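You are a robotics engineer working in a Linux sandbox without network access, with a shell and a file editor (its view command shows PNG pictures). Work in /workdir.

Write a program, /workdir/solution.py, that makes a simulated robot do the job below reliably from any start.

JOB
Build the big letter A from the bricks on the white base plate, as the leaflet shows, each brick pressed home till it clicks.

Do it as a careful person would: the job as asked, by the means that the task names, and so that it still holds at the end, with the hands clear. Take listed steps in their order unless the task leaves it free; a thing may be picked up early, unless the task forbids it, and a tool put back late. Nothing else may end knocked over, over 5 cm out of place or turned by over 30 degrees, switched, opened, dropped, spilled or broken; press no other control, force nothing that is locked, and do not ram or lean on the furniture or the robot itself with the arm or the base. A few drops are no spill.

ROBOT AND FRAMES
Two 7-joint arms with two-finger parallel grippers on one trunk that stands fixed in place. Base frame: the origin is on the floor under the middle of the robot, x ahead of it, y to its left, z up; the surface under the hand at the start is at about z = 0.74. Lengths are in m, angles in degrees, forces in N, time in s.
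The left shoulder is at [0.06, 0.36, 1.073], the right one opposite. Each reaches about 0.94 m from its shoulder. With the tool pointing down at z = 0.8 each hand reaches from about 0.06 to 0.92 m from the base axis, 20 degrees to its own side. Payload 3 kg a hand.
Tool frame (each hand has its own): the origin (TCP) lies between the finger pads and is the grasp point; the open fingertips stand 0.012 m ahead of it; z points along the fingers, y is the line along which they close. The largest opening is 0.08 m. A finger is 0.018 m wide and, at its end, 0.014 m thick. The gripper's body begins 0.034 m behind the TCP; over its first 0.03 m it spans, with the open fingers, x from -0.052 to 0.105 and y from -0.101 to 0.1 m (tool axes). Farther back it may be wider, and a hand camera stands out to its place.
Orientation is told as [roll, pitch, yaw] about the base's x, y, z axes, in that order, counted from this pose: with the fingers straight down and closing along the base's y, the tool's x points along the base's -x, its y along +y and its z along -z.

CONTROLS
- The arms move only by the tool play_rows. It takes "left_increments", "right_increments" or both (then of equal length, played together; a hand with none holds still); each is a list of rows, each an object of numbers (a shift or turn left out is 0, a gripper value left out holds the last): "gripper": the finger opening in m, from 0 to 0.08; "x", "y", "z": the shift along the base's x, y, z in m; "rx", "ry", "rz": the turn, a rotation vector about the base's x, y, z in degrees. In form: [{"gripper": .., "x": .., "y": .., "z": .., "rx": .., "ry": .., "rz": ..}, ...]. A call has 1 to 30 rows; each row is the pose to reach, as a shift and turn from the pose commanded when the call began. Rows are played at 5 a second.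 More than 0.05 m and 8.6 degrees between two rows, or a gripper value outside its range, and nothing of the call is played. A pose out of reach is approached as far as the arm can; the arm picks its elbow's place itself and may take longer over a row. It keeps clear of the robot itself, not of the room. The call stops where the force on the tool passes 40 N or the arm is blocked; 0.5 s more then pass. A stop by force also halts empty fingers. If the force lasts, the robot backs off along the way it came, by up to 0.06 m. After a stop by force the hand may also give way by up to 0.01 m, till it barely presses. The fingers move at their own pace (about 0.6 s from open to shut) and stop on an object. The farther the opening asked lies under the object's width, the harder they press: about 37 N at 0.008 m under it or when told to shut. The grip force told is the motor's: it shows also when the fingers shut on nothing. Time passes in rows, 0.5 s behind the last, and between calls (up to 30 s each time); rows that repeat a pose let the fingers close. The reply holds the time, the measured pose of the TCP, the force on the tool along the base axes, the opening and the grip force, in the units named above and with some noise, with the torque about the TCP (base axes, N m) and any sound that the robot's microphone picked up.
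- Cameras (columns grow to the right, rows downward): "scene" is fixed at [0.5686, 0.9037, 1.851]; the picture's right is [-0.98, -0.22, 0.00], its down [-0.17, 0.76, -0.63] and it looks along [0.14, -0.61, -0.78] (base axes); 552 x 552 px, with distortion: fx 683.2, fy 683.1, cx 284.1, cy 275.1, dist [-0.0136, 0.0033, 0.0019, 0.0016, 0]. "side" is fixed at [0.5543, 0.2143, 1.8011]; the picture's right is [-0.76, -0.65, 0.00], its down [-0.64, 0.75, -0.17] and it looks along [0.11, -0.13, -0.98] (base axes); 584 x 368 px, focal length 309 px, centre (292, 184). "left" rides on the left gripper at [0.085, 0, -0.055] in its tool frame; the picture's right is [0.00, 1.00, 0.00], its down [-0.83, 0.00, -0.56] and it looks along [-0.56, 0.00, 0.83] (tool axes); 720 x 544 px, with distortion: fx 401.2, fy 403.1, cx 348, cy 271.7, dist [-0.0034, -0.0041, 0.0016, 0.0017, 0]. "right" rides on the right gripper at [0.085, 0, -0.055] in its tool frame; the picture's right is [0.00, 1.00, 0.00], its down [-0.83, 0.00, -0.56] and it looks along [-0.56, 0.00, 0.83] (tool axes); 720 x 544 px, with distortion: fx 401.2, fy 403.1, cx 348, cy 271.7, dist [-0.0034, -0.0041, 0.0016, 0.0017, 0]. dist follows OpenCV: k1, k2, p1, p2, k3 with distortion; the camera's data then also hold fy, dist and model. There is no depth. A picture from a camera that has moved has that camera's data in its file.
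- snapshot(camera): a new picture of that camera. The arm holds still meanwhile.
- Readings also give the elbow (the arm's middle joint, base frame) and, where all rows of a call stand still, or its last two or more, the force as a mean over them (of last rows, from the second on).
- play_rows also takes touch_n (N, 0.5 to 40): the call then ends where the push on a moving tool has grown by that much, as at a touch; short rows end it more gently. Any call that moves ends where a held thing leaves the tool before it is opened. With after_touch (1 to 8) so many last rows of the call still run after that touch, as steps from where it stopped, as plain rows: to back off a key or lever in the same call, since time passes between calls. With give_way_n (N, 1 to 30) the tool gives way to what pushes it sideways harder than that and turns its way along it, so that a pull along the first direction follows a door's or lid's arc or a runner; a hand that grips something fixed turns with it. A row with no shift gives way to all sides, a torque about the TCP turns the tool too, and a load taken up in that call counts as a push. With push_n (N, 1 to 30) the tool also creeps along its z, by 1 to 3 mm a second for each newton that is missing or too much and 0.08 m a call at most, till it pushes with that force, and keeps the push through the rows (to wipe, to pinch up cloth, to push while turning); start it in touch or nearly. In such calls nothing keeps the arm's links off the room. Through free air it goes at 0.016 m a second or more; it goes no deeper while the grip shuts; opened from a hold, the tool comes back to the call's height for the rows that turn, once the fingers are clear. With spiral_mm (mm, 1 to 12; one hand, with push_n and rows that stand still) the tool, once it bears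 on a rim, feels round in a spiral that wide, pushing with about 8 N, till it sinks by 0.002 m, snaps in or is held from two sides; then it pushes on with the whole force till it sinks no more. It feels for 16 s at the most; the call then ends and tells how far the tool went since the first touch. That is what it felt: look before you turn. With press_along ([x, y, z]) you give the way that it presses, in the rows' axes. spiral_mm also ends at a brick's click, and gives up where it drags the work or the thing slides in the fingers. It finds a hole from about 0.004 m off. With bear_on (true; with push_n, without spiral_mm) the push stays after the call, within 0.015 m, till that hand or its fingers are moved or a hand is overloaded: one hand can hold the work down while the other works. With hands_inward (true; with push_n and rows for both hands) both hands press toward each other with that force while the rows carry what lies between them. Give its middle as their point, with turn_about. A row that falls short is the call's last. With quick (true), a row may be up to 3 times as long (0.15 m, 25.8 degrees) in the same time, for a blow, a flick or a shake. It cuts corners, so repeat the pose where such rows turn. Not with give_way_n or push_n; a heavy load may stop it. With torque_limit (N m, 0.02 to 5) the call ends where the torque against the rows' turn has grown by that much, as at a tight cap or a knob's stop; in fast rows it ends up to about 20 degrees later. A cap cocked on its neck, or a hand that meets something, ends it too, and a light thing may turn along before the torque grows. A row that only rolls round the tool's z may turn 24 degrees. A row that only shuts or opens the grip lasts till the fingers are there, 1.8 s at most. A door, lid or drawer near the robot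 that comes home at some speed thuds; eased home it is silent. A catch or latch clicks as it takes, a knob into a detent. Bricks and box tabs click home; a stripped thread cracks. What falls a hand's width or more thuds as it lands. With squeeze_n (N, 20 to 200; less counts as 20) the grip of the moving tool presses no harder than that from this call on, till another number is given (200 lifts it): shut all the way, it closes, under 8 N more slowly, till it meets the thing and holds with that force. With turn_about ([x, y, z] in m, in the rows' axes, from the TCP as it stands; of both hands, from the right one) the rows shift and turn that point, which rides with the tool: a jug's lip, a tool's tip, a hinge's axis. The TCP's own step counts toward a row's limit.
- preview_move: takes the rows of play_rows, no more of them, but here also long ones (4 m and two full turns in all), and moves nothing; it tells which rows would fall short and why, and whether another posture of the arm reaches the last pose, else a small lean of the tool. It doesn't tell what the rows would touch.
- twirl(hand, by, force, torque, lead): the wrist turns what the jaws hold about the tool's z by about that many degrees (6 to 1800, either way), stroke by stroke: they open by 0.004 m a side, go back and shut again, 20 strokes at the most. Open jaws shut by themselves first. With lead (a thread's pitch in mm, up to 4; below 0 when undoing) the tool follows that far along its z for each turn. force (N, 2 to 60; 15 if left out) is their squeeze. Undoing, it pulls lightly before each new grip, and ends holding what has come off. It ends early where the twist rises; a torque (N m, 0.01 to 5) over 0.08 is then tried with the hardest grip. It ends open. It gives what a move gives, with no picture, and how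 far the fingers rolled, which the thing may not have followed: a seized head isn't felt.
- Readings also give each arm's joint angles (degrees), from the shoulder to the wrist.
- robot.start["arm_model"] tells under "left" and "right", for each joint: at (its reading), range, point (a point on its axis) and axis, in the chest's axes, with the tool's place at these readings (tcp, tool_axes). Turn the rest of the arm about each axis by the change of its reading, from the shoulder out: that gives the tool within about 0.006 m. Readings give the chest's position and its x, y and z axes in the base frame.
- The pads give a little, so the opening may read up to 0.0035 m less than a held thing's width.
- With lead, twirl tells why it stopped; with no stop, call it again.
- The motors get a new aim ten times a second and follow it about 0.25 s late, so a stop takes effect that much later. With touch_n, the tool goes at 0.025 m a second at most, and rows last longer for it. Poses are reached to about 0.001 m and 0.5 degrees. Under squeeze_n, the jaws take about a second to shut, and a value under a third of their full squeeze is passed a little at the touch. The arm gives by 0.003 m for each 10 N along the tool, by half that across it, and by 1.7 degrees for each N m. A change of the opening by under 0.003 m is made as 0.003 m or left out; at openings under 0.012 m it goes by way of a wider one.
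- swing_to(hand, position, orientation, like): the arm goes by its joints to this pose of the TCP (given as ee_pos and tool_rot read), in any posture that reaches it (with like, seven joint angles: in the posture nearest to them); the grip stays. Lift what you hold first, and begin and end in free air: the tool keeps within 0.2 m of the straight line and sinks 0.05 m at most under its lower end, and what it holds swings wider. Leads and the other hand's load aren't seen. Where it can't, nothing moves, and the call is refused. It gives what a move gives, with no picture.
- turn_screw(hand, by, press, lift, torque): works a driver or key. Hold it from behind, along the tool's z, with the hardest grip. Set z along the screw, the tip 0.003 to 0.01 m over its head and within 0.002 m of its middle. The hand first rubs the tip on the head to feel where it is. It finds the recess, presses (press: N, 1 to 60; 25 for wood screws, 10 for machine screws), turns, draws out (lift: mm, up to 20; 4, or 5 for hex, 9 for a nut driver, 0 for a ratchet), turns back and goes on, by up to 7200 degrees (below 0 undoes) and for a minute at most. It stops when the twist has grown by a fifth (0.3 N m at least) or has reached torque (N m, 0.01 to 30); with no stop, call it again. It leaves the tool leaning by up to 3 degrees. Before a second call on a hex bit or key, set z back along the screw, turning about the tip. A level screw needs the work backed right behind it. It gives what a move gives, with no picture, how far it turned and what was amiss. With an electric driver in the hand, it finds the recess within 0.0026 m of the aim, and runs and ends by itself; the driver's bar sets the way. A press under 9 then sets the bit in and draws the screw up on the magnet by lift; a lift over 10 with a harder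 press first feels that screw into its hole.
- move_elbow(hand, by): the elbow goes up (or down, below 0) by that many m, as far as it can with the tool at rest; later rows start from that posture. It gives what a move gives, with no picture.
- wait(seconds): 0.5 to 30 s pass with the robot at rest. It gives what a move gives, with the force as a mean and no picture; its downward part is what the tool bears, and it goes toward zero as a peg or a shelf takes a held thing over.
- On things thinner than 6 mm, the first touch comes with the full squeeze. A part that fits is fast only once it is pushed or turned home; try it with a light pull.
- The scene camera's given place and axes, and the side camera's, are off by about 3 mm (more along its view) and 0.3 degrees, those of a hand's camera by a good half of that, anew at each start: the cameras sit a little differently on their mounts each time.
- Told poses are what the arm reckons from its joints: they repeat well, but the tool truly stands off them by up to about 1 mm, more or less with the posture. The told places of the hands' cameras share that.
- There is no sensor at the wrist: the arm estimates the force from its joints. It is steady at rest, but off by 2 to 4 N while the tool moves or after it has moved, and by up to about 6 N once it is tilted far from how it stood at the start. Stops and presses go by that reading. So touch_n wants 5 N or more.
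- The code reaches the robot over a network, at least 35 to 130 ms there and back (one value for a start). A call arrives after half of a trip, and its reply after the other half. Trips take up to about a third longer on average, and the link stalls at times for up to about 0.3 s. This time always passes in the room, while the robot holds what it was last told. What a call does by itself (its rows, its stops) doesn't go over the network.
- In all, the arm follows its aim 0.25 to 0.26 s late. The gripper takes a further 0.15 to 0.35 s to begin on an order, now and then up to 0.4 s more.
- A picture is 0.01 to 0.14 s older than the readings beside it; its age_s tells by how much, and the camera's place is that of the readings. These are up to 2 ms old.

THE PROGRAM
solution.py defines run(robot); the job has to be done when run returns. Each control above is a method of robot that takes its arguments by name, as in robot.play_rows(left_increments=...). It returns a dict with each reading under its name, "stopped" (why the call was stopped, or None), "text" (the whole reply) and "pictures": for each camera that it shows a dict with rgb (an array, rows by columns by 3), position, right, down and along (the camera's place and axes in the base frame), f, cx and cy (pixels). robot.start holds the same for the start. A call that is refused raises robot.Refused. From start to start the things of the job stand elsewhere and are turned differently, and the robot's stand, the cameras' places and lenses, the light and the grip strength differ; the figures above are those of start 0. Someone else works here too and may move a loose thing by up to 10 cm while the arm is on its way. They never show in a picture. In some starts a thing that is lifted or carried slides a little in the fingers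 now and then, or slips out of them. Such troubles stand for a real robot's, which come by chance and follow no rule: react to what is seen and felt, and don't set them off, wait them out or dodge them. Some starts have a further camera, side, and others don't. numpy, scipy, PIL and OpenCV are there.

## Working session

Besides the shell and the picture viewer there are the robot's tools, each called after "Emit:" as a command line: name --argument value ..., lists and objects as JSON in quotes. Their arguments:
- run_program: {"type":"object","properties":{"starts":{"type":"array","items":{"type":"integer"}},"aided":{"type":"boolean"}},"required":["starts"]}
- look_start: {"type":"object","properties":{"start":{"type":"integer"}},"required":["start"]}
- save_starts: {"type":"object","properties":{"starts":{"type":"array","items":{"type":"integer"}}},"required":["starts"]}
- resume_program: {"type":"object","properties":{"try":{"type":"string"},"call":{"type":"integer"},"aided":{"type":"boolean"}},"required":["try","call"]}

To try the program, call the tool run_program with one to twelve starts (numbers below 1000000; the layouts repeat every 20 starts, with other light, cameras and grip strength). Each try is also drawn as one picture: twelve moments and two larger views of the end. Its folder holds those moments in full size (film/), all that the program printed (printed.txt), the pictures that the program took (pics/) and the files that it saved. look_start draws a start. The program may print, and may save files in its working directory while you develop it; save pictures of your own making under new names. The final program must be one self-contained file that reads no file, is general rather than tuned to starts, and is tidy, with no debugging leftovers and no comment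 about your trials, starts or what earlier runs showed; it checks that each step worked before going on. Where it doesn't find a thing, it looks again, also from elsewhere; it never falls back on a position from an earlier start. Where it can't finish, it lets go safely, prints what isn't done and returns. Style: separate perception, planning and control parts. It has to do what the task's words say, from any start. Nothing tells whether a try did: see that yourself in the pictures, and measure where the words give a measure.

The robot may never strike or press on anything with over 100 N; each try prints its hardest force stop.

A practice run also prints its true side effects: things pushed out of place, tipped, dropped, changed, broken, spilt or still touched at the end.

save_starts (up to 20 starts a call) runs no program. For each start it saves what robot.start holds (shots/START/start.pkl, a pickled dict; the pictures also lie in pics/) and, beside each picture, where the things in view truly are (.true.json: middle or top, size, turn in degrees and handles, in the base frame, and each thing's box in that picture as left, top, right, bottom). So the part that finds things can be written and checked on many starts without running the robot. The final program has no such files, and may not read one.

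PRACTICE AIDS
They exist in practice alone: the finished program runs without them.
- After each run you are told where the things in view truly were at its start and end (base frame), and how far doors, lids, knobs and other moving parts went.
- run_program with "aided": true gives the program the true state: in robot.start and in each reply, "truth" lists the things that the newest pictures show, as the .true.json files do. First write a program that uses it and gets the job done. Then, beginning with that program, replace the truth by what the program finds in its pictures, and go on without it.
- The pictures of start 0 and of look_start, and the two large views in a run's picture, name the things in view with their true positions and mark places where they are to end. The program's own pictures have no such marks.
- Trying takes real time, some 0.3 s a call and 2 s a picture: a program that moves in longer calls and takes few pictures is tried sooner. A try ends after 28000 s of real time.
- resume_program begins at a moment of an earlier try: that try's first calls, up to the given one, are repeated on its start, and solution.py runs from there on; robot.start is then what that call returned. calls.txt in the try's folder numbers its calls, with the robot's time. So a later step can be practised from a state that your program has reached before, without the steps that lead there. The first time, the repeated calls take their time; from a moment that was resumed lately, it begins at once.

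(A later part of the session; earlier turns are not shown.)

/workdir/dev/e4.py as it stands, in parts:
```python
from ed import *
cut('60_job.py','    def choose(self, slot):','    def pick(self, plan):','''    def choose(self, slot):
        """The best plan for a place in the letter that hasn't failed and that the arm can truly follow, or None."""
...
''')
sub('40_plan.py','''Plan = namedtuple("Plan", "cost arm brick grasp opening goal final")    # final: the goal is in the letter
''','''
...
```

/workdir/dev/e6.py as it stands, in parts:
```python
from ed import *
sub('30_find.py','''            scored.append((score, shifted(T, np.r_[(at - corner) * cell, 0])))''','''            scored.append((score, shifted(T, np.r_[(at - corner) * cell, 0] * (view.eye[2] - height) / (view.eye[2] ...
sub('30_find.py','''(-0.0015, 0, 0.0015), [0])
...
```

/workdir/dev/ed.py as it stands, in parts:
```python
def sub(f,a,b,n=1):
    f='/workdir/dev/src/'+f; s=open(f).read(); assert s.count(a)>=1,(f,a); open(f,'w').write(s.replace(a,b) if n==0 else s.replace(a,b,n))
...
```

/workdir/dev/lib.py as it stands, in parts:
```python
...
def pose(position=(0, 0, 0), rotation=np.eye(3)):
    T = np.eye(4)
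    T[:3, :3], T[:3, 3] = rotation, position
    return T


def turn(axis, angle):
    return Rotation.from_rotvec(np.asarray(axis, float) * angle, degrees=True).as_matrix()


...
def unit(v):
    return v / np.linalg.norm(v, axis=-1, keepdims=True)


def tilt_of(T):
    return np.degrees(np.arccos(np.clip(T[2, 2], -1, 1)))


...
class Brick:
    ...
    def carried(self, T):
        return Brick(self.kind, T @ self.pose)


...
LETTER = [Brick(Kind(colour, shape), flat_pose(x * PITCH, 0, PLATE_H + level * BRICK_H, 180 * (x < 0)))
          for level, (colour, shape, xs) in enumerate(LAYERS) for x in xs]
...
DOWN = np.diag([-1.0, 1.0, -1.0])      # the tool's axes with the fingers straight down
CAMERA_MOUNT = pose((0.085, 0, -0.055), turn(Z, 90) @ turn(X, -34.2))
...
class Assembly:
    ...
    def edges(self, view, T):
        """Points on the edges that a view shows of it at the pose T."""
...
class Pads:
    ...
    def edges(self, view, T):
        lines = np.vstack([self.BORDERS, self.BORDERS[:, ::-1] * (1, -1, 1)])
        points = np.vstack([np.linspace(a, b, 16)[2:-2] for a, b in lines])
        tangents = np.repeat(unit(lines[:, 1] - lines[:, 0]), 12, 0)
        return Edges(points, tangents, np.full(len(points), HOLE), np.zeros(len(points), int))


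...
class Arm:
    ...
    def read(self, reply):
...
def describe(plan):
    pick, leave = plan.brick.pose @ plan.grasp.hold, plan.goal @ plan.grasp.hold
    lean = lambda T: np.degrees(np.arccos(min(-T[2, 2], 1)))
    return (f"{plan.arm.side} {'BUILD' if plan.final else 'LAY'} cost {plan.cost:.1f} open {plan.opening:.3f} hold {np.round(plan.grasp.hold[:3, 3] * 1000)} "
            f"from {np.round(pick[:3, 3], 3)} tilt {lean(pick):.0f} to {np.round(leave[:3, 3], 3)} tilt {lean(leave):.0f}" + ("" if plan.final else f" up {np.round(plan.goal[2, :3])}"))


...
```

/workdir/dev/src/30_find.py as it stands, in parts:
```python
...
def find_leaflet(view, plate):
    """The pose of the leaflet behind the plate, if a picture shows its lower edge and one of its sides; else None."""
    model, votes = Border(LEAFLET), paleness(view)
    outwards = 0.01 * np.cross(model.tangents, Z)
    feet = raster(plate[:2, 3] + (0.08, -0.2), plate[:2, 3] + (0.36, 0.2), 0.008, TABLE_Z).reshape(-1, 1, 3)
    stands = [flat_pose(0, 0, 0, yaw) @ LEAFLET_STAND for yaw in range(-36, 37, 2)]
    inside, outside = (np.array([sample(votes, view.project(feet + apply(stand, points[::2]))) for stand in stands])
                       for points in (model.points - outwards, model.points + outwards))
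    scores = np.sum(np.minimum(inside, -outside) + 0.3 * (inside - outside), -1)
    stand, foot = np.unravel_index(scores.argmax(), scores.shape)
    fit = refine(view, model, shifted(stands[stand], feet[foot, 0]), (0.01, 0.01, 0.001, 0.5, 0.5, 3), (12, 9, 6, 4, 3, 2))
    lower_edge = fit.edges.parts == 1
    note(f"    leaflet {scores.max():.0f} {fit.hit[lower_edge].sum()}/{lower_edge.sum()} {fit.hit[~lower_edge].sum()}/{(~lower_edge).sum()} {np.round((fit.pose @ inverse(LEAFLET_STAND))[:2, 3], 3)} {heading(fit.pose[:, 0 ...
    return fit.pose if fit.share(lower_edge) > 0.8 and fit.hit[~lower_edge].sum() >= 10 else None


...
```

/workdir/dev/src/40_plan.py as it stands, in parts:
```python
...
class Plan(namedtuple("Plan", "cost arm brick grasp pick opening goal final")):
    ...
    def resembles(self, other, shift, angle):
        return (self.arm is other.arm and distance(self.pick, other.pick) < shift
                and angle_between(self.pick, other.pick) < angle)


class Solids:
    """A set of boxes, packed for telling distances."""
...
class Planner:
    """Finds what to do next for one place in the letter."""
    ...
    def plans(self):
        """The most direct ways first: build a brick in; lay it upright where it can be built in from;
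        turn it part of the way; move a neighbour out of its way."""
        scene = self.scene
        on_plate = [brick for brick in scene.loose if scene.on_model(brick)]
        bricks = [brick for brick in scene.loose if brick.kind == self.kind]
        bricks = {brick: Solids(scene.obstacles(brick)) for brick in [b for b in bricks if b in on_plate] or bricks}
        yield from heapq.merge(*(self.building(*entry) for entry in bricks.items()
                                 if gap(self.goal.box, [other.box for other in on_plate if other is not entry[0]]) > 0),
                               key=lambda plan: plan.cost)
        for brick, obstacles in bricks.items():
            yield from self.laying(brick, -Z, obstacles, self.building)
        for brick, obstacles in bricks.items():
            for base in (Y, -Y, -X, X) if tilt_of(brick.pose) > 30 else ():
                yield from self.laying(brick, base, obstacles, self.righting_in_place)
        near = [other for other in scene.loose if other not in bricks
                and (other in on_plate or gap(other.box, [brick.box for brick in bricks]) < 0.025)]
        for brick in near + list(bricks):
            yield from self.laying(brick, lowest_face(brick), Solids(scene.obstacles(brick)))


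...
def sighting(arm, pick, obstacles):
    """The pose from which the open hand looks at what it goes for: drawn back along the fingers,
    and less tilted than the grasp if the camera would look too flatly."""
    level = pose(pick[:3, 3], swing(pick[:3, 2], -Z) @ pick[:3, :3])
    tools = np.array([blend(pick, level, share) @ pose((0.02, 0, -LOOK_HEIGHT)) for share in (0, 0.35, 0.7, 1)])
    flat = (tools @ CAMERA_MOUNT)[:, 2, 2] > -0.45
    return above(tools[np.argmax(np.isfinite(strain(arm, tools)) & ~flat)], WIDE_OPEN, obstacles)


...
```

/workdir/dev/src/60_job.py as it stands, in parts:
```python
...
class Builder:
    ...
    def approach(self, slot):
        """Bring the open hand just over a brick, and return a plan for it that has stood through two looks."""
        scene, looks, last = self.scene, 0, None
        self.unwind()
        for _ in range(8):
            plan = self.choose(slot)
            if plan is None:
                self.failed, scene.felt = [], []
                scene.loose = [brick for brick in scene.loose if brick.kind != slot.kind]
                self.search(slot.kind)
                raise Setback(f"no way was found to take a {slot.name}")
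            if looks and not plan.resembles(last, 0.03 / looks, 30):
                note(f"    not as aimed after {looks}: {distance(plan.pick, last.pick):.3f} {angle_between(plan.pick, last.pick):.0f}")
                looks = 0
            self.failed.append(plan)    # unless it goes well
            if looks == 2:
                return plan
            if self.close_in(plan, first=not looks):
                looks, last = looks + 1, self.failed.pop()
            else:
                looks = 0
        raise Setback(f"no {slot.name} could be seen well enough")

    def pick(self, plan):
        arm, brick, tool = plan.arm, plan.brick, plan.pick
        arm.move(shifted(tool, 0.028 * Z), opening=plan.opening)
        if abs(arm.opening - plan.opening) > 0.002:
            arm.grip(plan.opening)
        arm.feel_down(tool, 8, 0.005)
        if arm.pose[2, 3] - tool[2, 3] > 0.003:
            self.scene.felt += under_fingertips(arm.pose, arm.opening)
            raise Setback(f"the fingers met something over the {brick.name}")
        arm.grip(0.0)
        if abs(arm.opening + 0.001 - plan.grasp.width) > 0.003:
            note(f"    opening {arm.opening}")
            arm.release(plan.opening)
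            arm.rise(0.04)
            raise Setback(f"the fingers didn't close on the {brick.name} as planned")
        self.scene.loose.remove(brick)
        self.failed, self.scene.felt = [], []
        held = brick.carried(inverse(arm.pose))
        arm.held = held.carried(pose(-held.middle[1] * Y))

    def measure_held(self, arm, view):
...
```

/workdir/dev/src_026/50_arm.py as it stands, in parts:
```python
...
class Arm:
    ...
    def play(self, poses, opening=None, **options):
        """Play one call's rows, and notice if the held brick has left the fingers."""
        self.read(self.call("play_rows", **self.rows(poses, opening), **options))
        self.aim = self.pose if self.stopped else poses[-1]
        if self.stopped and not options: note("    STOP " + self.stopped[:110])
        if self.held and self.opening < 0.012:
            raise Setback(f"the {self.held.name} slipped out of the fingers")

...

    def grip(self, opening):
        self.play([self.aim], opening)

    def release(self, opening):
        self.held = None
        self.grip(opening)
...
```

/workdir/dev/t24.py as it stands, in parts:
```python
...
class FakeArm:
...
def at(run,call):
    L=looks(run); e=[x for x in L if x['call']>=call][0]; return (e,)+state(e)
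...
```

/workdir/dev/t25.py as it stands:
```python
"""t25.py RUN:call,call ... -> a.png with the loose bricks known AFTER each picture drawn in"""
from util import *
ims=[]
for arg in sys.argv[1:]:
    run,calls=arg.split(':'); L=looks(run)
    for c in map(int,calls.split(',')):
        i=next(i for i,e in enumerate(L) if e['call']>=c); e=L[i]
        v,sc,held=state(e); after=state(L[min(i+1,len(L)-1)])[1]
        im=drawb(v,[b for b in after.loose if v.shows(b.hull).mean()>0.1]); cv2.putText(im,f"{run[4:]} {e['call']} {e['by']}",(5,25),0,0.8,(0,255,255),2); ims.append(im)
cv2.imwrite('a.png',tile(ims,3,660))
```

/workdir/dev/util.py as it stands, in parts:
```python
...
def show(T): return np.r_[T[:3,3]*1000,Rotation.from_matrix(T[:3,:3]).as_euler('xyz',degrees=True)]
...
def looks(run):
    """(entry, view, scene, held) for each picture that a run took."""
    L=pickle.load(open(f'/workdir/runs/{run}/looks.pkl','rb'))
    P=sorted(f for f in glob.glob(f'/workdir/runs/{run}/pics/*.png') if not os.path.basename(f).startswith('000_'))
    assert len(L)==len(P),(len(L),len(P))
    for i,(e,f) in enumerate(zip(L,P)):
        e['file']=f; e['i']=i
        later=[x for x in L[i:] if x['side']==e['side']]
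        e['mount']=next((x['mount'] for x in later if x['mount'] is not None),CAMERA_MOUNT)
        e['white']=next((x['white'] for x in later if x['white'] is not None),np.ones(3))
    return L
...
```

```bash
cd /workdir; grep -v "^    \(ready\|above\|pressed\|eased\|after\|touch\)" runs/027_start61/notes.txt | awk '/no way was found to take a pink 2x6/{f=1} f' | grep -v "^\(right_\|left \|chest\)" | cut -c1-215 | head -120
```

```text
[455] SETBACK no way was found to take a pink 2x6 brick
[464] pink 2x6 brick: right BUILD cost 0.2 open 0.056 hold [ 0.  0. 18.] from [ 0.646 -0.165  0.762] tilt 0 to [0.663 0.073 0.899] tilt 0
[469] DROPPED pink 2x6 brick in ['hover', 'travel', 'move'] row 10/15 at [0.6651, -0.0657, 0.9273]
[472]     STOP the held thing left the tool
[472] SETBACK the pink 2x6 brick slipped out of the fingers
[472]     lost at [ 0.665 -0.066  0.962]
[474]     view right [ 0.61 -0.07  1.04] missing ['pink2x6']
[475]     find_build 0.94 [ 0.   1.4 -0.8]
[475]     found [(array([ 0.717, -0.025,  0.757]), array([ 0.  , -1.  ,  0.05]))]
[483] pink 2x6 brick: right LAY cost 1.7 open 0.047 hold [ 0.  0. 12.] from [ 0.719 -0.024  0.755] tilt 0 to [ 0.611 -0.173  0.761] tilt 0 up [ 0. -1.  0.]
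[486]     STOP stopped in row 1 (right hand): the force on the tool passed its limit at 40 N (the readings are from after the
    laid               [ 0.3 -0.1 -3.8] [-0.1  0.2  0.1] [ 0.4 -0.6  1.7] 
[497]     not made out
[497]     target gone
[499]     view right [ 0.55 -0.17  1.04] missing ['pink2x6']
[500]     find_build 0.91 [ 0.  -0.4 -1. ]
[508] pink 2x6 brick: right LAY cost 1.7 open 0.047 hold [ 0.  0. 12.] from [ 0.719 -0.023  0.755] tilt 0 to [ 0.611 -0.172  0.761] tilt 0 up [ 0. -1.  0.]
    laid               [ 1.1 -0.1 -0.6] [-0.1  0.1  0.1] [0.2 0.7 0.3] stop
[517]     short 1.5 0.0 
[521]     not made out
[521]     target gone
[523]     view right [ 0.55 -0.17  1.04] missing ['pink2x6']
[524]     find_build 0.92 [ 0.1 -0.5  0.6]
[532] pink 2x6 brick: right LAY cost 11.9 open 0.047 hold [-40.  -5.  12.] from [ 0.648 -0.157  0.765] tilt 36 to [ 0.607 -0.175  0.833] tilt 54 up [-1.  0.  0.]
    laid               [-0.1 -0.5  1.3] [-0.  -0.1 -0.1] [ 1.  -1.6  0.5] stop
[541]     wound right [70.6, 29.4, -49.8, 129.5, 146.9, 31.3, -135.6]
[548]     not as aimed after 1: 0.039 180
[552]     not as aimed after 1: 0.039 180
[560] pink 2x6 brick: right LAY cost 8.0 open 0.056 hold [ 0.  0. 18.] from [ 0.624 -0.17   0.792] tilt 54 to [ 0.611 -0.261  0.763] tilt 36 up [0. 0. 1.]
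    laid               [ 0.3 -0.8  0. ] [-0.1 -0.2 -0. ] [-0.3  1.7  0.4] stop
[578] pink 2x6 brick: right BUILD cost 0.2 open 0.056 hold [ 0.  0. 18.] from [ 0.61  -0.26   0.763] tilt 0 to [0.663 0.073 0.898] tilt 0
[584]     follow 0.93 1039 [-0.3  1.1  0.2] 0.1
[589]     heard click in play_rows
[605]     follow 0.92 559 [0.1 0.1 0.1] 0.1
[605]     newest: 0.92 0.9 1.00
[606]     unwinding right [21.2, -15.1, -53.8, 131.6, -14.1, 58.2, 10.8] True
[607]     unwound [-33.1, -8.9, -1.7, 132.1, -0.4, 56.6, 0.4]
[615] pink sloped 2x2 brick: left BUILD cost 0.5 open 0.056 hold [-2.  0. 18.] from [0.55  0.279 0.761] tilt 0 to [0.65  0.068 0.918] tilt 0
[621]     follow 0.95 786 [-1.4  0.5 -1.2] 0.3
[626]     heard click in play_rows
[631]     follow 0.95 862 [-0.1  0.2  0.2] 0.1
[631]     newest: 0.95 0.95 1.00
[633]     view left [0.5  0.27 1.08] missing ['pinksloped 2x2']
[634]     find_build 0.9 [-1.  -1.9  0.8]
[634] SETBACK no way was found to take a pink sloped 2x2 brick
[642] pink sloped 2x2 brick: left BUILD cost 0.5 open 0.056 hold [-2.  0. 18.] from [0.713 0.324 0.761] tilt 0 to [0.673 0.08  0.917] tilt 0
[647] DROPPED pink sloped 2x2 brick in ['hover', 'travel', 'move'] row 21/22 at [0.675, 0.0951, 0.9572]
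[650]     STOP the held thing left the tool
[650] SETBACK the pink sloped 2x2 brick slipped out of the fingers
[650]     lost at [0.675 0.095 0.992]
[652]     view left [0.62 0.09 1.04] missing ['pinksloped 2x2']
[653]     find_build 0.92 [ 0.9  0.7 -0.8]
[653]     found [(array([0.683, 0.226, 0.749]), array([-0.64, -0.01, -0.77]))]
[661] pink sloped 2x2 brick: left LAY cost 5.0 open 0.056 hold [-10.   0.   6.] from [0.688 0.224 0.756] tilt 14 to [0.659 0.357 0.771] tilt 36 up [-1.  0.  0.]
    laid               [ 0.1  0.4 -1. ] [ 0.  -0.   0.2] [-0.2  0.7  1.9] stop
[675]     not as aimed after 1: 0.007 46
[679]     not as aimed after 1: 0.001 180
[686] pink sloped 2x2 brick: left LAY cost 4.3 open 0.056 hold [-5.  0.  6.] from [0.652 0.352 0.758] tilt 4 to [0.659 0.357 0.766] tilt 45 up [-1.  0.  0.]
    laid               [ 0.4  0.2 -1.9] [-0.  -0.1  0.1] [-0.6 -0.6 -0.1] stop
[701]     not as aimed after 1: 0.006 46
[705]     not as aimed after 1: 0.001 180
[712] pink sloped 2x2 brick: left LAY cost 4.3 open 0.056 hold [-5.  0.  6.] from [0.65  0.349 0.758] tilt 4 to [0.659 0.357 0.766] tilt 45 up [-1.  0.  0.]
    laid               [ 0.1  0.5 -1.5] [-0.2 -0.2  0. ] [-1.4 -1.8  2.1] stop
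[727]     not as aimed after 1: 0.007 46
[731]     not as aimed after 1: 0.003 180
[738] pink sloped 2x2 brick: left LAY cost 4.3 open 0.056 hold [-5.  0.  6.] from [0.652 0.352 0.758] tilt 4 to [0.659 0.357 0.766] tilt 45 up [-1.  0.  0.]
    laid               [ 0.1  0.1 -1.5] [ 0.2  0.1 -0. ] [-0.1  0.   0.4] stop
[753]     not as aimed after 1: 0.005 46
[757]     not as aimed after 1: 0.003 180
[764] pink sloped 2x2 brick: left LAY cost 4.3 open 0.056 hold [-5.  0.  6.] from [0.65  0.35  0.758] tilt 4 to [0.659 0.357 0.766] tilt 45 up [-1.  0.  0.]
    laid               [ 0.3  0.5 -1.5] [-0.1 -0.3 -0. ] [-0.1 -1.7  2.4] stop
[779]     not as aimed after 1: 0.006 46
[783]     not as aimed after 1: 0.003 179
[790] pink sloped 2x2 brick: left LAY cost 4.3 open 0.056 hold [-5.  0.  6.] from [0.652 0.352 0.758] tilt 4 to [0.659 0.357 0.766] tilt 45 up [-1.  0.  0.]
    laid               [ 0.   0.2 -2.2] [ 0.  -0.1 -0.1] [-1.3 -1.5  1.8] stop
[805]     not as aimed after 1: 0.005 46
[809]     not as aimed after 1: 0.002 180
[816] pink sloped 2x2 brick: left LAY cost 4.1 open 0.056 hold [-5.  0.  6.] from [0.651 0.351 0.758] tilt 3 to [0.659 0.357 0.766] tilt 45 up [-1.  0.  0.]
    laid               [ 0.2  0.1 -0.3] [-0.1 -0.1 -0. ] [-1.  -1.3  2.2] stop
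[828]     short 2.0 0.2 
[831]     not as aimed after 1: 0.009 46
[835]     not as aimed after 1: 0.003 180
[842] pink sloped 2x2 brick: left LAY cost 4.3 open 0.056 hold [-5.  0.  6.] from [0.654 0.353 0.759] tilt 5 to [0.659 0.357 0.766] tilt 45 up [-1.  0.  0.]
    laid               [ 0.1 -0.3 -1.7] [-0.  -0.1 -0.2] [-1.1 -1.6  1.3] stop
[857]     not as aimed after 1: 0.006 46
[861]     not as aimed after 1: 0.003 180
[868] pink sloped 2x2 brick: left LAY cost 4.3 open 0.056 hold [-5.  0.  6.] from [0.652 0.351 0.758] tilt 5 to [0.659 0.357 0.766] tilt 45 up [-1.  0.  0.]
    laid               [-0.  -0.3 -1.5] [-0.2  0.1  0.2] [ 0.1 -1.1  1.4] stop
[883]     not as aimed after 1: 0.005 46
[887]     not as aimed after 1: 0.003 180
[894] pink sloped 2x2 brick: left LAY cost 4.3 open 0.056 hold [-5.  0.  6.] from [0.651 0.35  0.758] tilt 5 to [0.659 0.357 0.766] tilt 45 up [-1.  0.  0.]
    laid               [ 0.1  0.  -1.5] [0.2 0.  0.1] [-2.3 -1.9  1. ] stop
[909]     not as aimed after 1: 0.005 46
[913]     not as aimed after 1: 0.002 180
[920] pink sloped 2x2 brick: left LAY cost 4.3 open 0.056 hold [-5.  0.  6.] from [0.651 0.35  0.758] tilt 4 to [0.659 0.357 0.766] tilt 45 up [-1.  0.  0.]
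    laid               [-0.1  0.  -1.6] [-0.1 -0.1 -0.1] [ 0.2 -0.7  1.1] stop
[935]     not as aimed after 1: 0.007 46
[939]     not as aimed after 1: 0.002 180
[946] pink sloped 2x2 brick: left LAY cost 4.2 open 0.056 hold [-5.  0.  6.] from [0.653 0.352 0.758] tilt 4 to [0.659 0.357 0.766] tilt 45 up [-1.  0.  0.]
    laid               [-0.1  0.4 -1.9] [ 0.2 -0.1 -0.1] [-0.6  0.3  0.5] stop
```

```bash
cd /workdir/dev; export OMP_NUM_THREADS=1 OPENBLAS_NUM_THREADS=1; python t25.py 027_start61:475,482,489,497,500,507,521,524 027_start67:178; grep -n "STOP\|SETBACK" ../runs/027_start65/notes.txt | cut -c1-200; grep -v "^    \(ready\|above\|pressed\|eased\|after\|touch\)" ../runs/027_start65/notes.txt | grep -B5 -A4 "force on the tool" | cut -c1-200
```

```text
64:[137]     STOP the held thing left the tool
65:[137] SETBACK the red 2x3 brick slipped out of the fingers
78:[162]     STOP stopped in row 2 (right hand): the force on the tool passed its limit at 40 N (the readings are from after the
121:[258]     STOP the held thing left the tool
122:[258] SETBACK the yellow 2x10 brick slipped out of the fingers
154:[316]     STOP stopped in row 8 (right hand): the force on the tool passed its limit at 40 N (the readings are from after the
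184:[386]     STOP the held thing left the tool
185:[386] SETBACK the orange 2x3 brick slipped out of the fingers
215:[457]     STOP the held thing left the tool
216:[457] SETBACK the pink 2x6 brick slipped out of the fingers
[140]     found [(array([ 0.379, -0.327,  0.754]), array([-0.  , -0.01,  1.  ])), (array([ 0.441, -0.099,  0.796]), array([-0.03,  0.04,  1.  ]))]
[148] red 2x3 brick: right BUILD cost 0.3 open 0.056 hold [-8.  0. 18.] from [ 0.435 -0.103  0.805] tilt 1 to [ 0.434 -0.103  0.802] tilt 0
[154]     stayed? 620 0.159 0.138
[156]     follow 0.94 651 [ 0.1 -1.1  0.1] 0.2
[161]     heard click in play_rows
[162]     STOP stopped in row 2 (right hand): the force on the tool passed its limit at 40 N (the readings are from after the
[166]     follow 0.91 1126 [-0.3 -0.7  0.1] 0.2
[166]     newest: 0.91 0.83 1.00
[174] red 2x3 brick: right BUILD cost 0.2 open 0.056 hold [ 8.  0. 18.] from [ 0.382 -0.318  0.762] tilt 0 to [ 0.545 -0.041  0.802] tilt 0
[180]     follow 0.97 692 [-0.1  0.9  0.5] 0.1
--
[284]     stayed? 268 0.112 0.040
[284] MISSED
[286]     follow 0.84 396 [0.4 0.  0. ] 0.1
[295]     stayed? 274 0.015 0.111
[316]     heard click in play_rows
[316]     STOP stopped in row 8 (right hand): the force on the tool passed its limit at 40 N (the readings are from after the
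[319]     follow 0.87 793 [-0.5 -0.6 -0.1] 0.3
[319]     newest: 0.87 0.89 0.98
[320]     short 1.5 0.3 
[328] blue 2x3 brick: left BUILD cost 0.5 open 0.056 hold [ 0.  0. 18.] from [0.478 0.34  0.762] tilt 0 to [ 0.454 -0.092  0.86 ] tilt 0
```

View /workdir/dev/a.png

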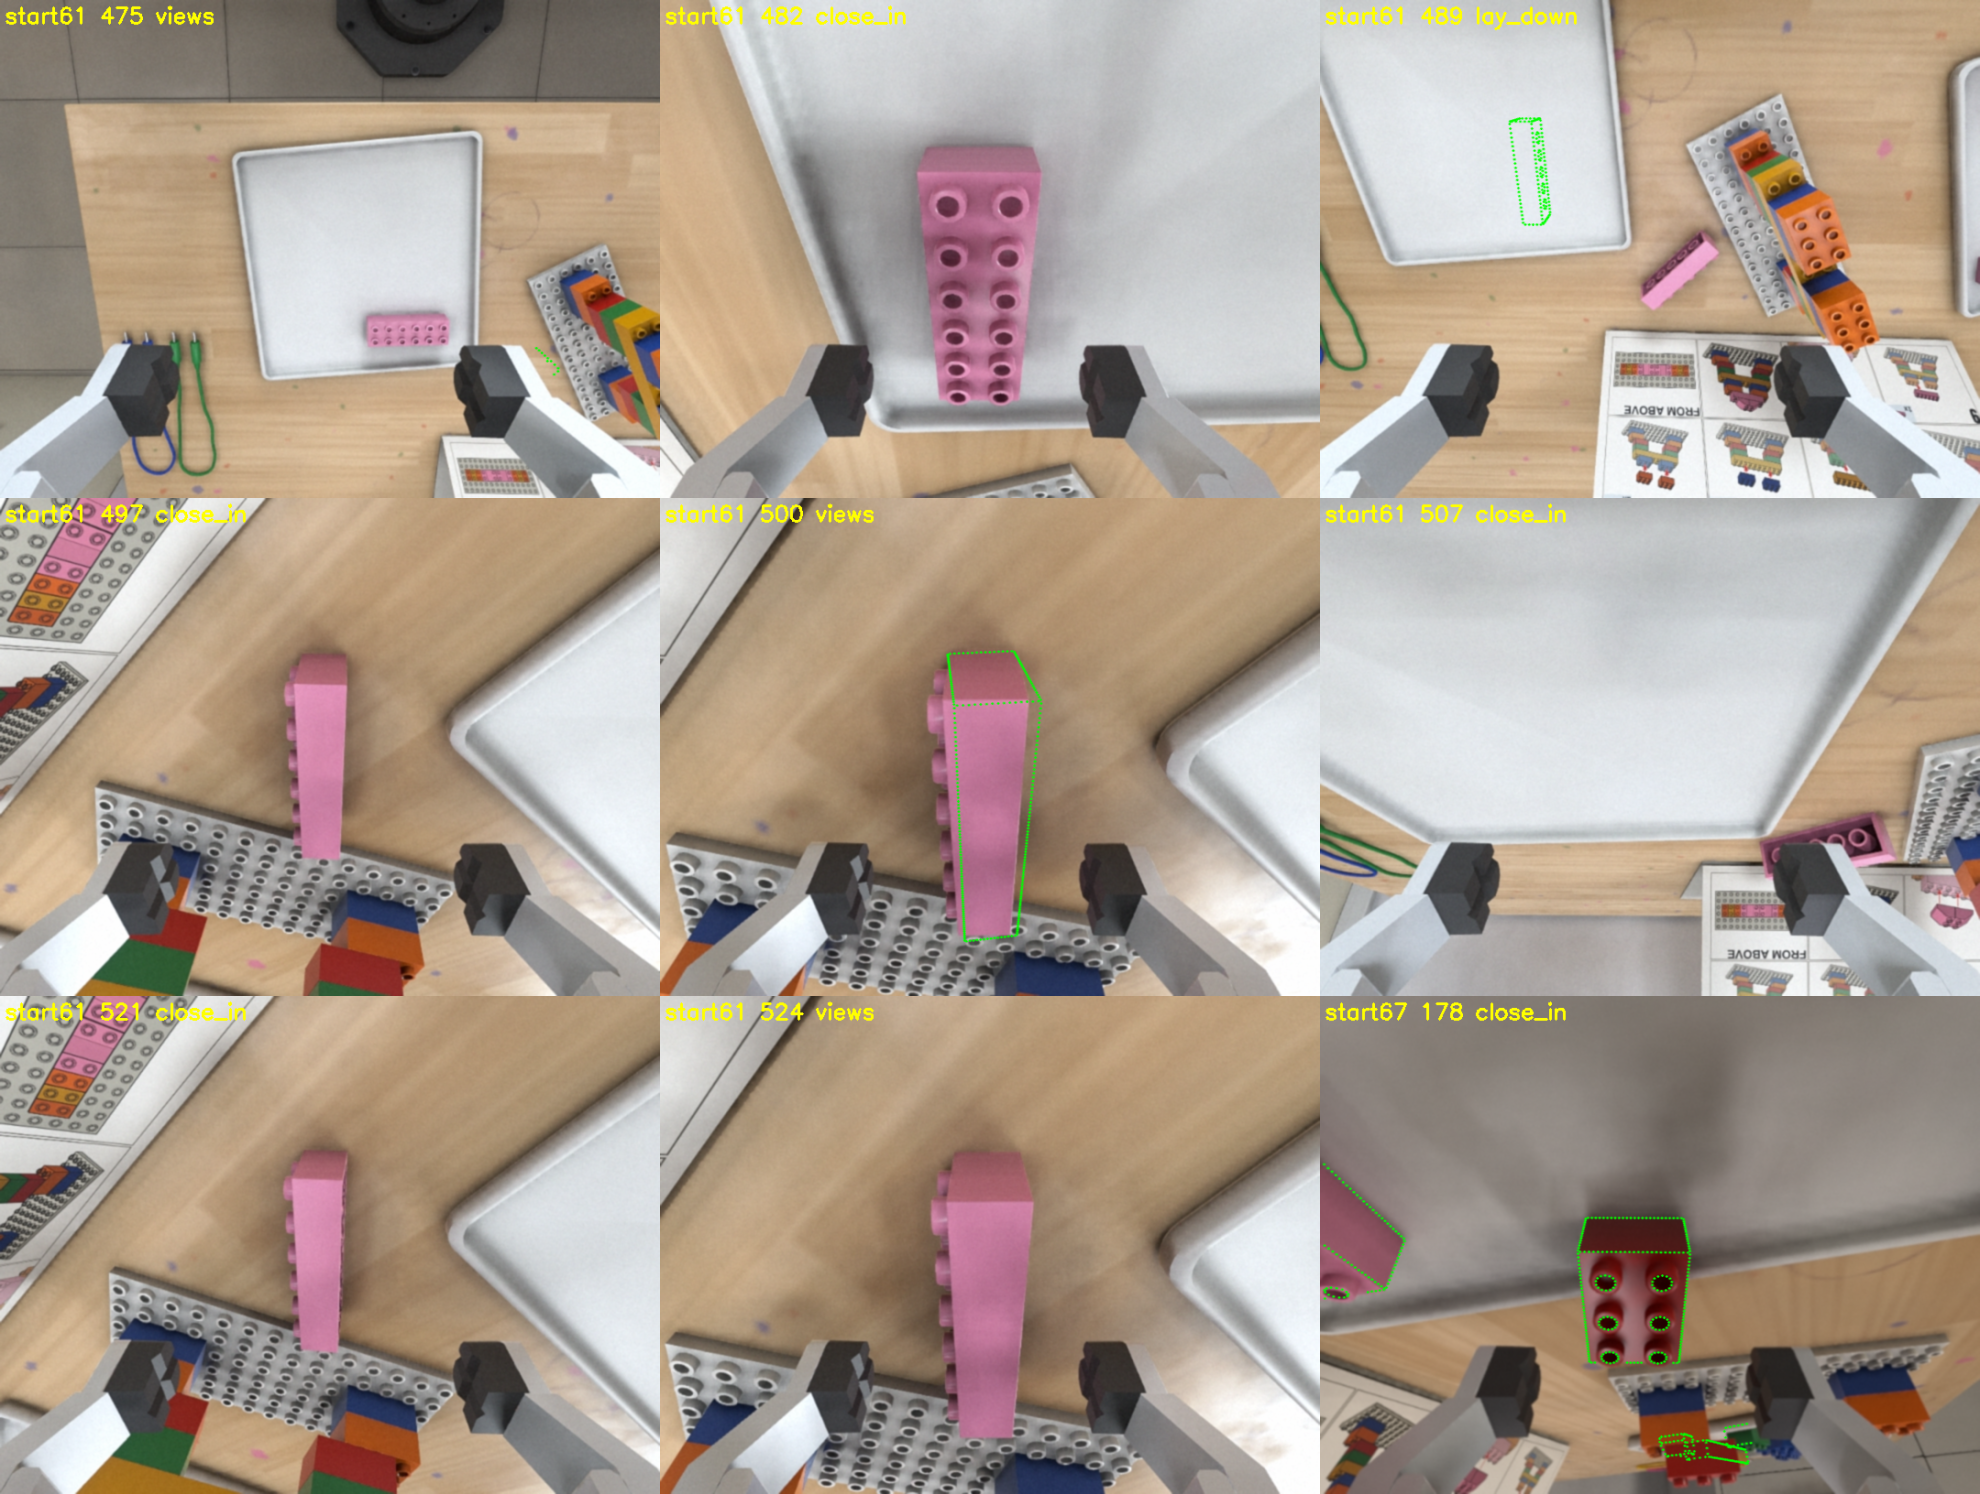

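```bash
cd /workdir/dev; export OMP_NUM_THREADS=1 OPENBLAS_NUM_THREADS=1; ls ../runs/027_start61/pics/*.png | tail -3; python - <<'EOF'
s=open('util.py').read()
s=s.replace("P=sorted(f for f in glob.glob(f'/workdir/runs/{run}/pics/*.png') if not os.path.basename(f).startswith('000_'))","P=sorted((f for f in glob.glob(f'/workdir/runs/{run}/pics/*.png') if not os.path.basename(f).startswith('000_')),key=lambda f:int(os.path.basename(f).split('_')[0]))")
open('util.py','w').write(s)
EOF
python t25.py 027_start61:483,489,497,521,524,532;  grep -A12 "^\[148\]" ../runs/027_start65/notes.txt | cut -c1-150;  grep -B22 -A3 "^\[316\]     STOP" ../runs/027_start65/notes.txt | cut -c1-150; sed -n '484,490p' ../runs/027_start61/calls.txt | cut -c1-300
```

```text
../runs/027_start61/pics/986_left.png
../runs/027_start61/pics/995_left.png
../runs/027_start61/pics/999_left.png
[148] red 2x3 brick: right BUILD cost 0.3 open 0.056 hold [-8.  0. 18.] from [ 0.435 -0.103  0.805] tilt 1 to [ 0.434 -0.103  0.802] tilt 0
[154]     stayed? 620 0.159 0.138
[156]     follow 0.94 651 [ 0.1 -1.1  0.1] 0.2
    ready: seen seat - aimed (tool axes) [-0.22 -0.08  0.08] [-0.03  0.1   0.02] hits 554 0.87
    above              [0.1 0.9 5.8] [-0.1  0.1  0.2] [ 0.4 -2.1 -0.7] 
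    pressed            [-0.2  0.7  2.2] [0.1 0.  0.1] [-1.  -1.6  8.8] 
[161]     heard click in play_rows
    pressed            [0.  0.2 0.5] [ 0.2 -0.1  0.1] [-1.5 -1.8 13.8] 
[162]     STOP stopped in row 2 (right hand): the force on the tool passed its limit at 40 N (the readings are from after the
    eased              [-0.4 -0.6  0.5] [ 0.2 -0.2  0.1] [-0.4 -1.3  2. ] stop
    after: seen seat - tool (tool axes) [ 0.36  0.03 -0.08] [ 0.07  0.25 -0.02] hits 541 0.82
[166]     follow 0.91 1126 [-0.3 -0.7  0.1] 0.2
[166]     newest: 0.91 0.83 1.00
    pressed            [0.7 0.5 4.8] [-0.  -0.1  0.1] [ 0.3 -1.2 25.2] 
    eased              [0.7 0.3 4.8] [-0.  -0.1  0.1] [ 0.3 -0.8  0.5] 
    after: held True build False
[284]     stayed? 268 0.112 0.040
[284] MISSED
[286]     follow 0.84 396 [0.4 0.  0. ] 0.1
    ready: held True build False
    above              [-0.4  0.1  5.9] [-0.  -0.   0.1] [ 1.4  0.4 -1. ] 
    pressed            [-0.   0.2  3.8] [-0.1 -0.3  0.1] [-2.7 -0.8 22.8] 
    eased              [-0.   0.1  3.8] [-0.1 -0.3  0.1] [ 1.1  1.  -0.8] 
    after: held True build False
[295]     stayed? 274 0.015 0.111
    touch              [ 0.1 -0.1  3.6] [-0.1 -0.2 -0.1] [ 0.7 -0.4  0.7] stop
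    pressed            [-0.3 -0.4  1.2] [ 0.1 -0.  -0.1] [-2.6 -1.2 18.4] 
    pressed            [-0.3 -0.4  1.1] [ 0.2 -0.2 -0.1] [-6.1 -3.9 33.5] 
    pressed            [-0.3 -0.3  1.1] [-0.1 -0.3 -0.1] [-2.6 -4.5 35.4] 
    touch              [0.1 0.5 4.2] [-0.  0.  0.] [1.8 0.2 0.5] stop
    pressed            [0.4 0.5 1.4] [ 0.1  0.3 -0. ] [ 1.6  0.1 16.9] 
    pressed            [0.4 0.5 0.9] [ 0.1 -0.   0. ] [ 2.2 -0.5 29.3] 
    pressed            [0.4 0.5 0.9] [ 0.2 -0.1  0. ] [ 0.  -2.3 36.2] 
    touch              [-0.1 -0.2  1.1] [ 0.1 -0.  -0. ] [ 0.6  0.2 -0.6] stop
[316]     heard click in play_rows
[316]     STOP stopped in row 8 (right hand): the force on the tool passed its limit at 40 N (the readings are from after the
    pressed            [-0.2 -0.4  0.3] [-0.  0. -0.] [ 1.1 -0.1  0.1] stop
[319]     follow 0.87 793 [-0.5 -0.6 -0.1] 0.3
[319]     newest: 0.87 0.89 0.98
484 565.5 s play_rows
485 567.3 s play_rows
486 568.4 s play_rows
487 574.6 s play_rows
488 575.9 s play_rows
489 576.0 s snapshot
490 577.7 s play_rows
```

View /workdir/dev/a.png

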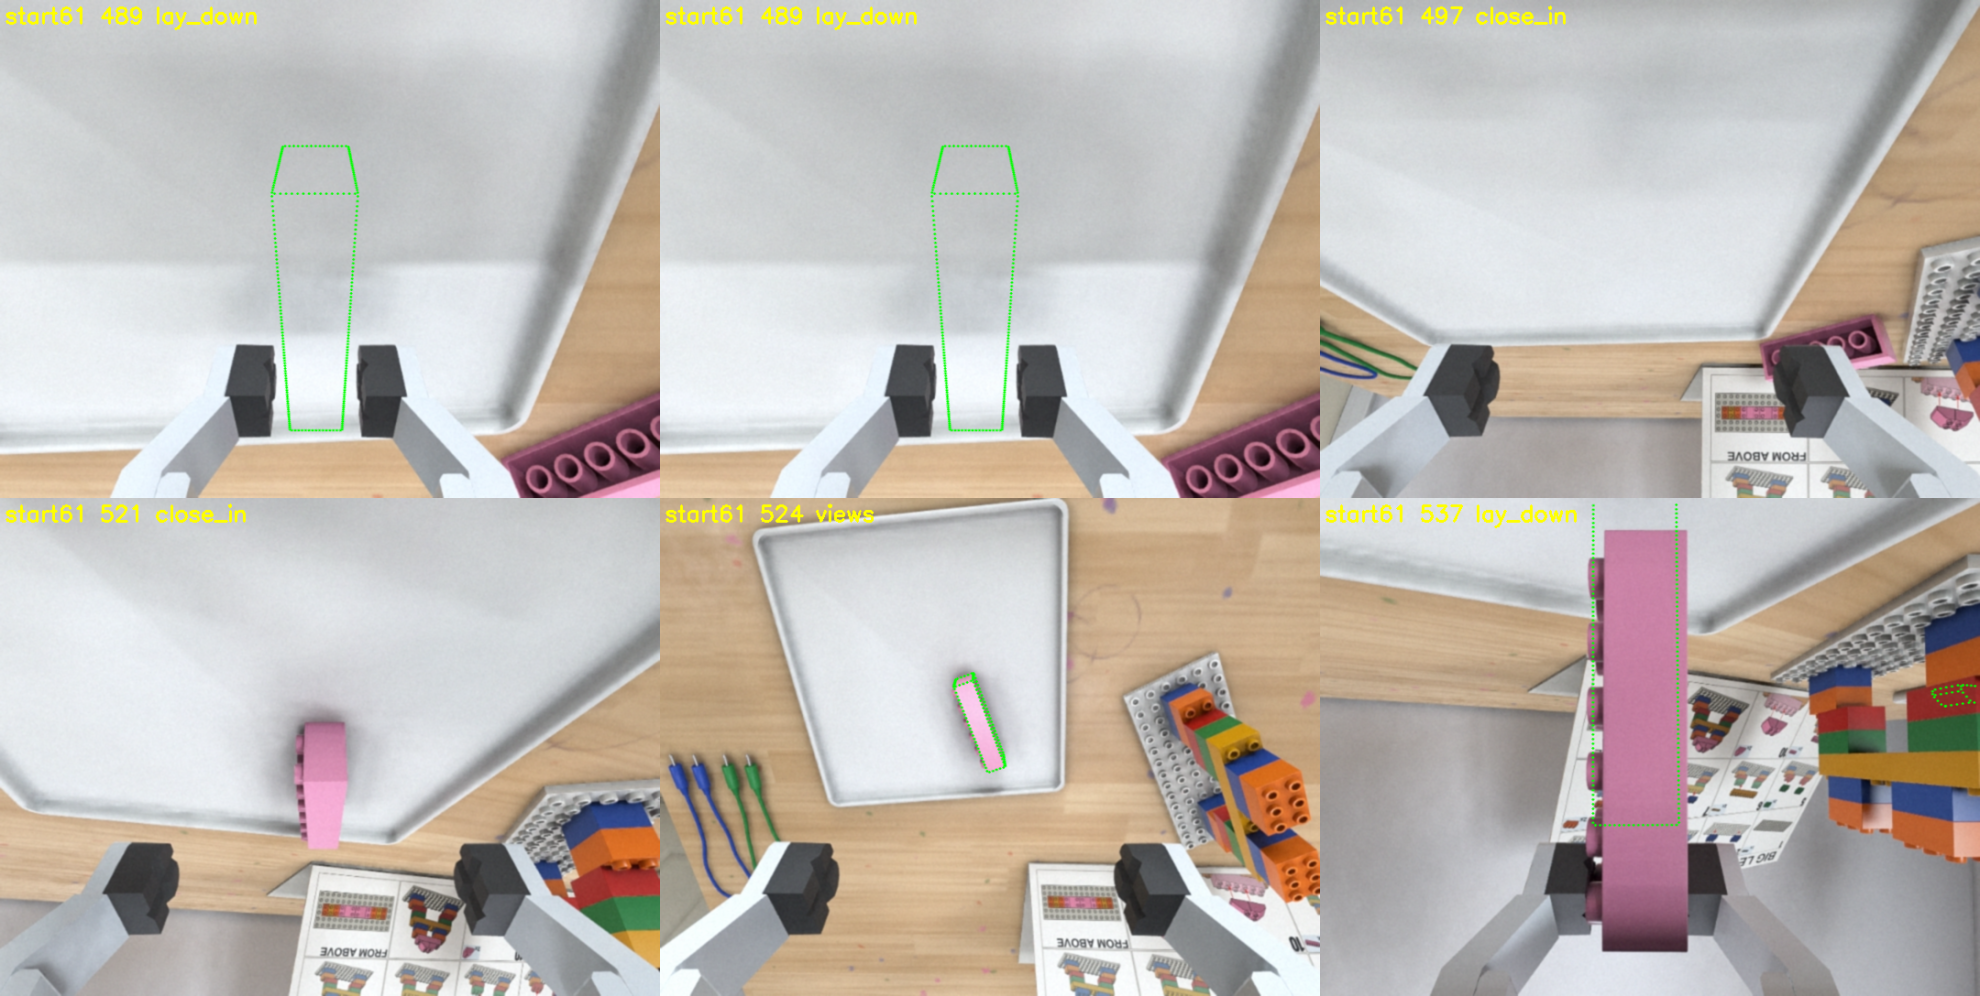

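```bash
cd /workdir/dev; export OMP_NUM_THREADS=1 OPENBLAS_NUM_THREADS=1; cat > e7.py <<'EOF'
from ed import *
sub('60_job.py','''            if looks and not plan.resembles(last, 0.03 / looks, 30):
''','''            if looks and not plan.resembles(last, 0.03, 30):
''')
sub('60_job.py','''                looks = 0
            self.failed.append(plan)    # unless it goes well
''','''                looks, self.failed = 0, self.failed + [last]
            self.failed.append(plan)    # unless it goes well
''')
sub('60_job.py','''        if abs(arm.opening + 0.001 - plan.grasp.width) > 0.003:
''','''        if abs(arm.opening + 0.001 - plan.grasp.width) > 0.003 or arm.squeeze < 8:
''')
sub('60_job.py','''        arm.held = held.carried(pose(-held.middle[1] * Y))
''','''        arm.held = held.carried(pose(-(held.pose @ plan.grasp.hold)[1, 3] * Y))    # the fingers centre it
''')
sub('50_arm.py','''    def grip(self, opening):
        self.play([self.aim], opening)
''','''    def grip(self, opening):
        self.play([self.aim], opening)
        if self.stopped:    # that halts the fingers, too
            self.play([self.aim], opening)
''')
sub('40_plan.py','''    flat = (tools @ CAMERA_MOUNT)[:, 2, 2] > -0.45
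''','''    flat = unit(pick - tools @ CAMERA_MOUNT @ np.eye(4), ) 
''')
sub('40_plan.py','''    flat = unit(pick - tools @ CAMERA_MOUNT @ np.eye(4), ) 
''','''    flat = unit((pick - tools @ CAMERA_MOUNT)[:, :3, 3])[:, 2] > -0.6
''')
sub('40_plan.py','''            for base in (Y, -Y, -X, X) if tilt_of(brick.pose) > 30 else ():
''','''            toe = unit(X - 0.8 * Z) if brick.shape.sloped else X    # a sloped brick tips upright from there
            for base in (Y, -Y, -X, toe) if tilt_of(brick.pose) > 30 else ():
''')
sub('30_find.py','''    lower_edge = fit.edges.parts == 1
''','''    lower_edge = fit.edges.parts == 1
    sides = fit.hit[~lower_edge]
''')
sub('30_find.py','fit.hit[~lower_edge].sum() >= 10 else None','sides.sum() >= max(8, 0.6 * len(sides)) else None')
EOF
python e7.py; bash build.sh; cat > t31.py <<'EOF'
from t24 import *
for c in (675,):
    e,v,sc,h=at('027_start61',c); e,v,sc,h=at('027_start61',c+4)
    b=[b for b in sc.loose if b.shape.sloped][0]; print(show(b.pose),b.pose[2,:3])
    for p in itertools.islice(Planner([FakeArm('left'),FakeArm('right')],sc,LETTER[15]).plans(),6): print(describe(p))
T=pose((.6,.2,.76),DOWN); a=FakeArm('left')
for lean in (-50,-30,-10,0,10,30,50):
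    P=pose((.6,.2,.76),turn(Y,lean)@DOWN); print(lean,show(sighting(a,P,Solids([]))@pose(rotation=DOWN)))
EOF
python t31.py
```

```text
[ 657.34  356.71  758.52 -179.4    40.1    40.09] [-0.64 -0.01 -0.76]
left LAY cost 10.4 open 0.056 hold [-10.   0.   6.] from [0.65 0.35 0.76] tilt 50 to [0.65 0.36 0.77] tilt 39 up [-1.  0.  1.]
left LAY cost 10.4 open 0.056 hold [-10.   0.   6.] from [0.65 0.35 0.76] tilt 50 to [0.65 0.36 0.77] tilt 39 up [-1.  0.  1.]
left LAY cost 10.4 open 0.056 hold [-10.   0.   6.] from [0.65 0.35 0.76] tilt 50 to [0.62 0.39 0.77] tilt 39 up [-1.  0.  1.]
left LAY cost 10.4 open 0.056 hold [-10.   0.   6.] from [0.65 0.35 0.76] tilt 50 to [0.62 0.39 0.77] tilt 39 up [-1.  0.  1.]
left LAY cost 10.4 open 0.056 hold [-10.   0.   6.] from [0.65 0.35 0.76] tilt 50 to [0.6  0.34 0.77] tilt 39 up [-1.  0.  1.]
left LAY cost 10.4 open 0.056 hold [-10.   0.   6.] from [0.65 0.35 0.76] tilt 50 to [0.6  0.35 0.77] tilt 39 up [-1.  0.  1.]
-50 [559.98 200.   832.1    0.   -15.     0.  ]
-30 [567.73 200.   835.89   0.    -9.     0.  ]
-10 [566.41 200.   835.31   0.   -10.     0.  ]
0 [580. 200. 840.   0.   0.   0.]
10 [594.2  200.   842.26   0.    10.     0.  ]
30 [622.68 200.   839.28   0.    30.     0.  ]
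50 [648.43 200.   826.74   0.    50.     0.  ]
```

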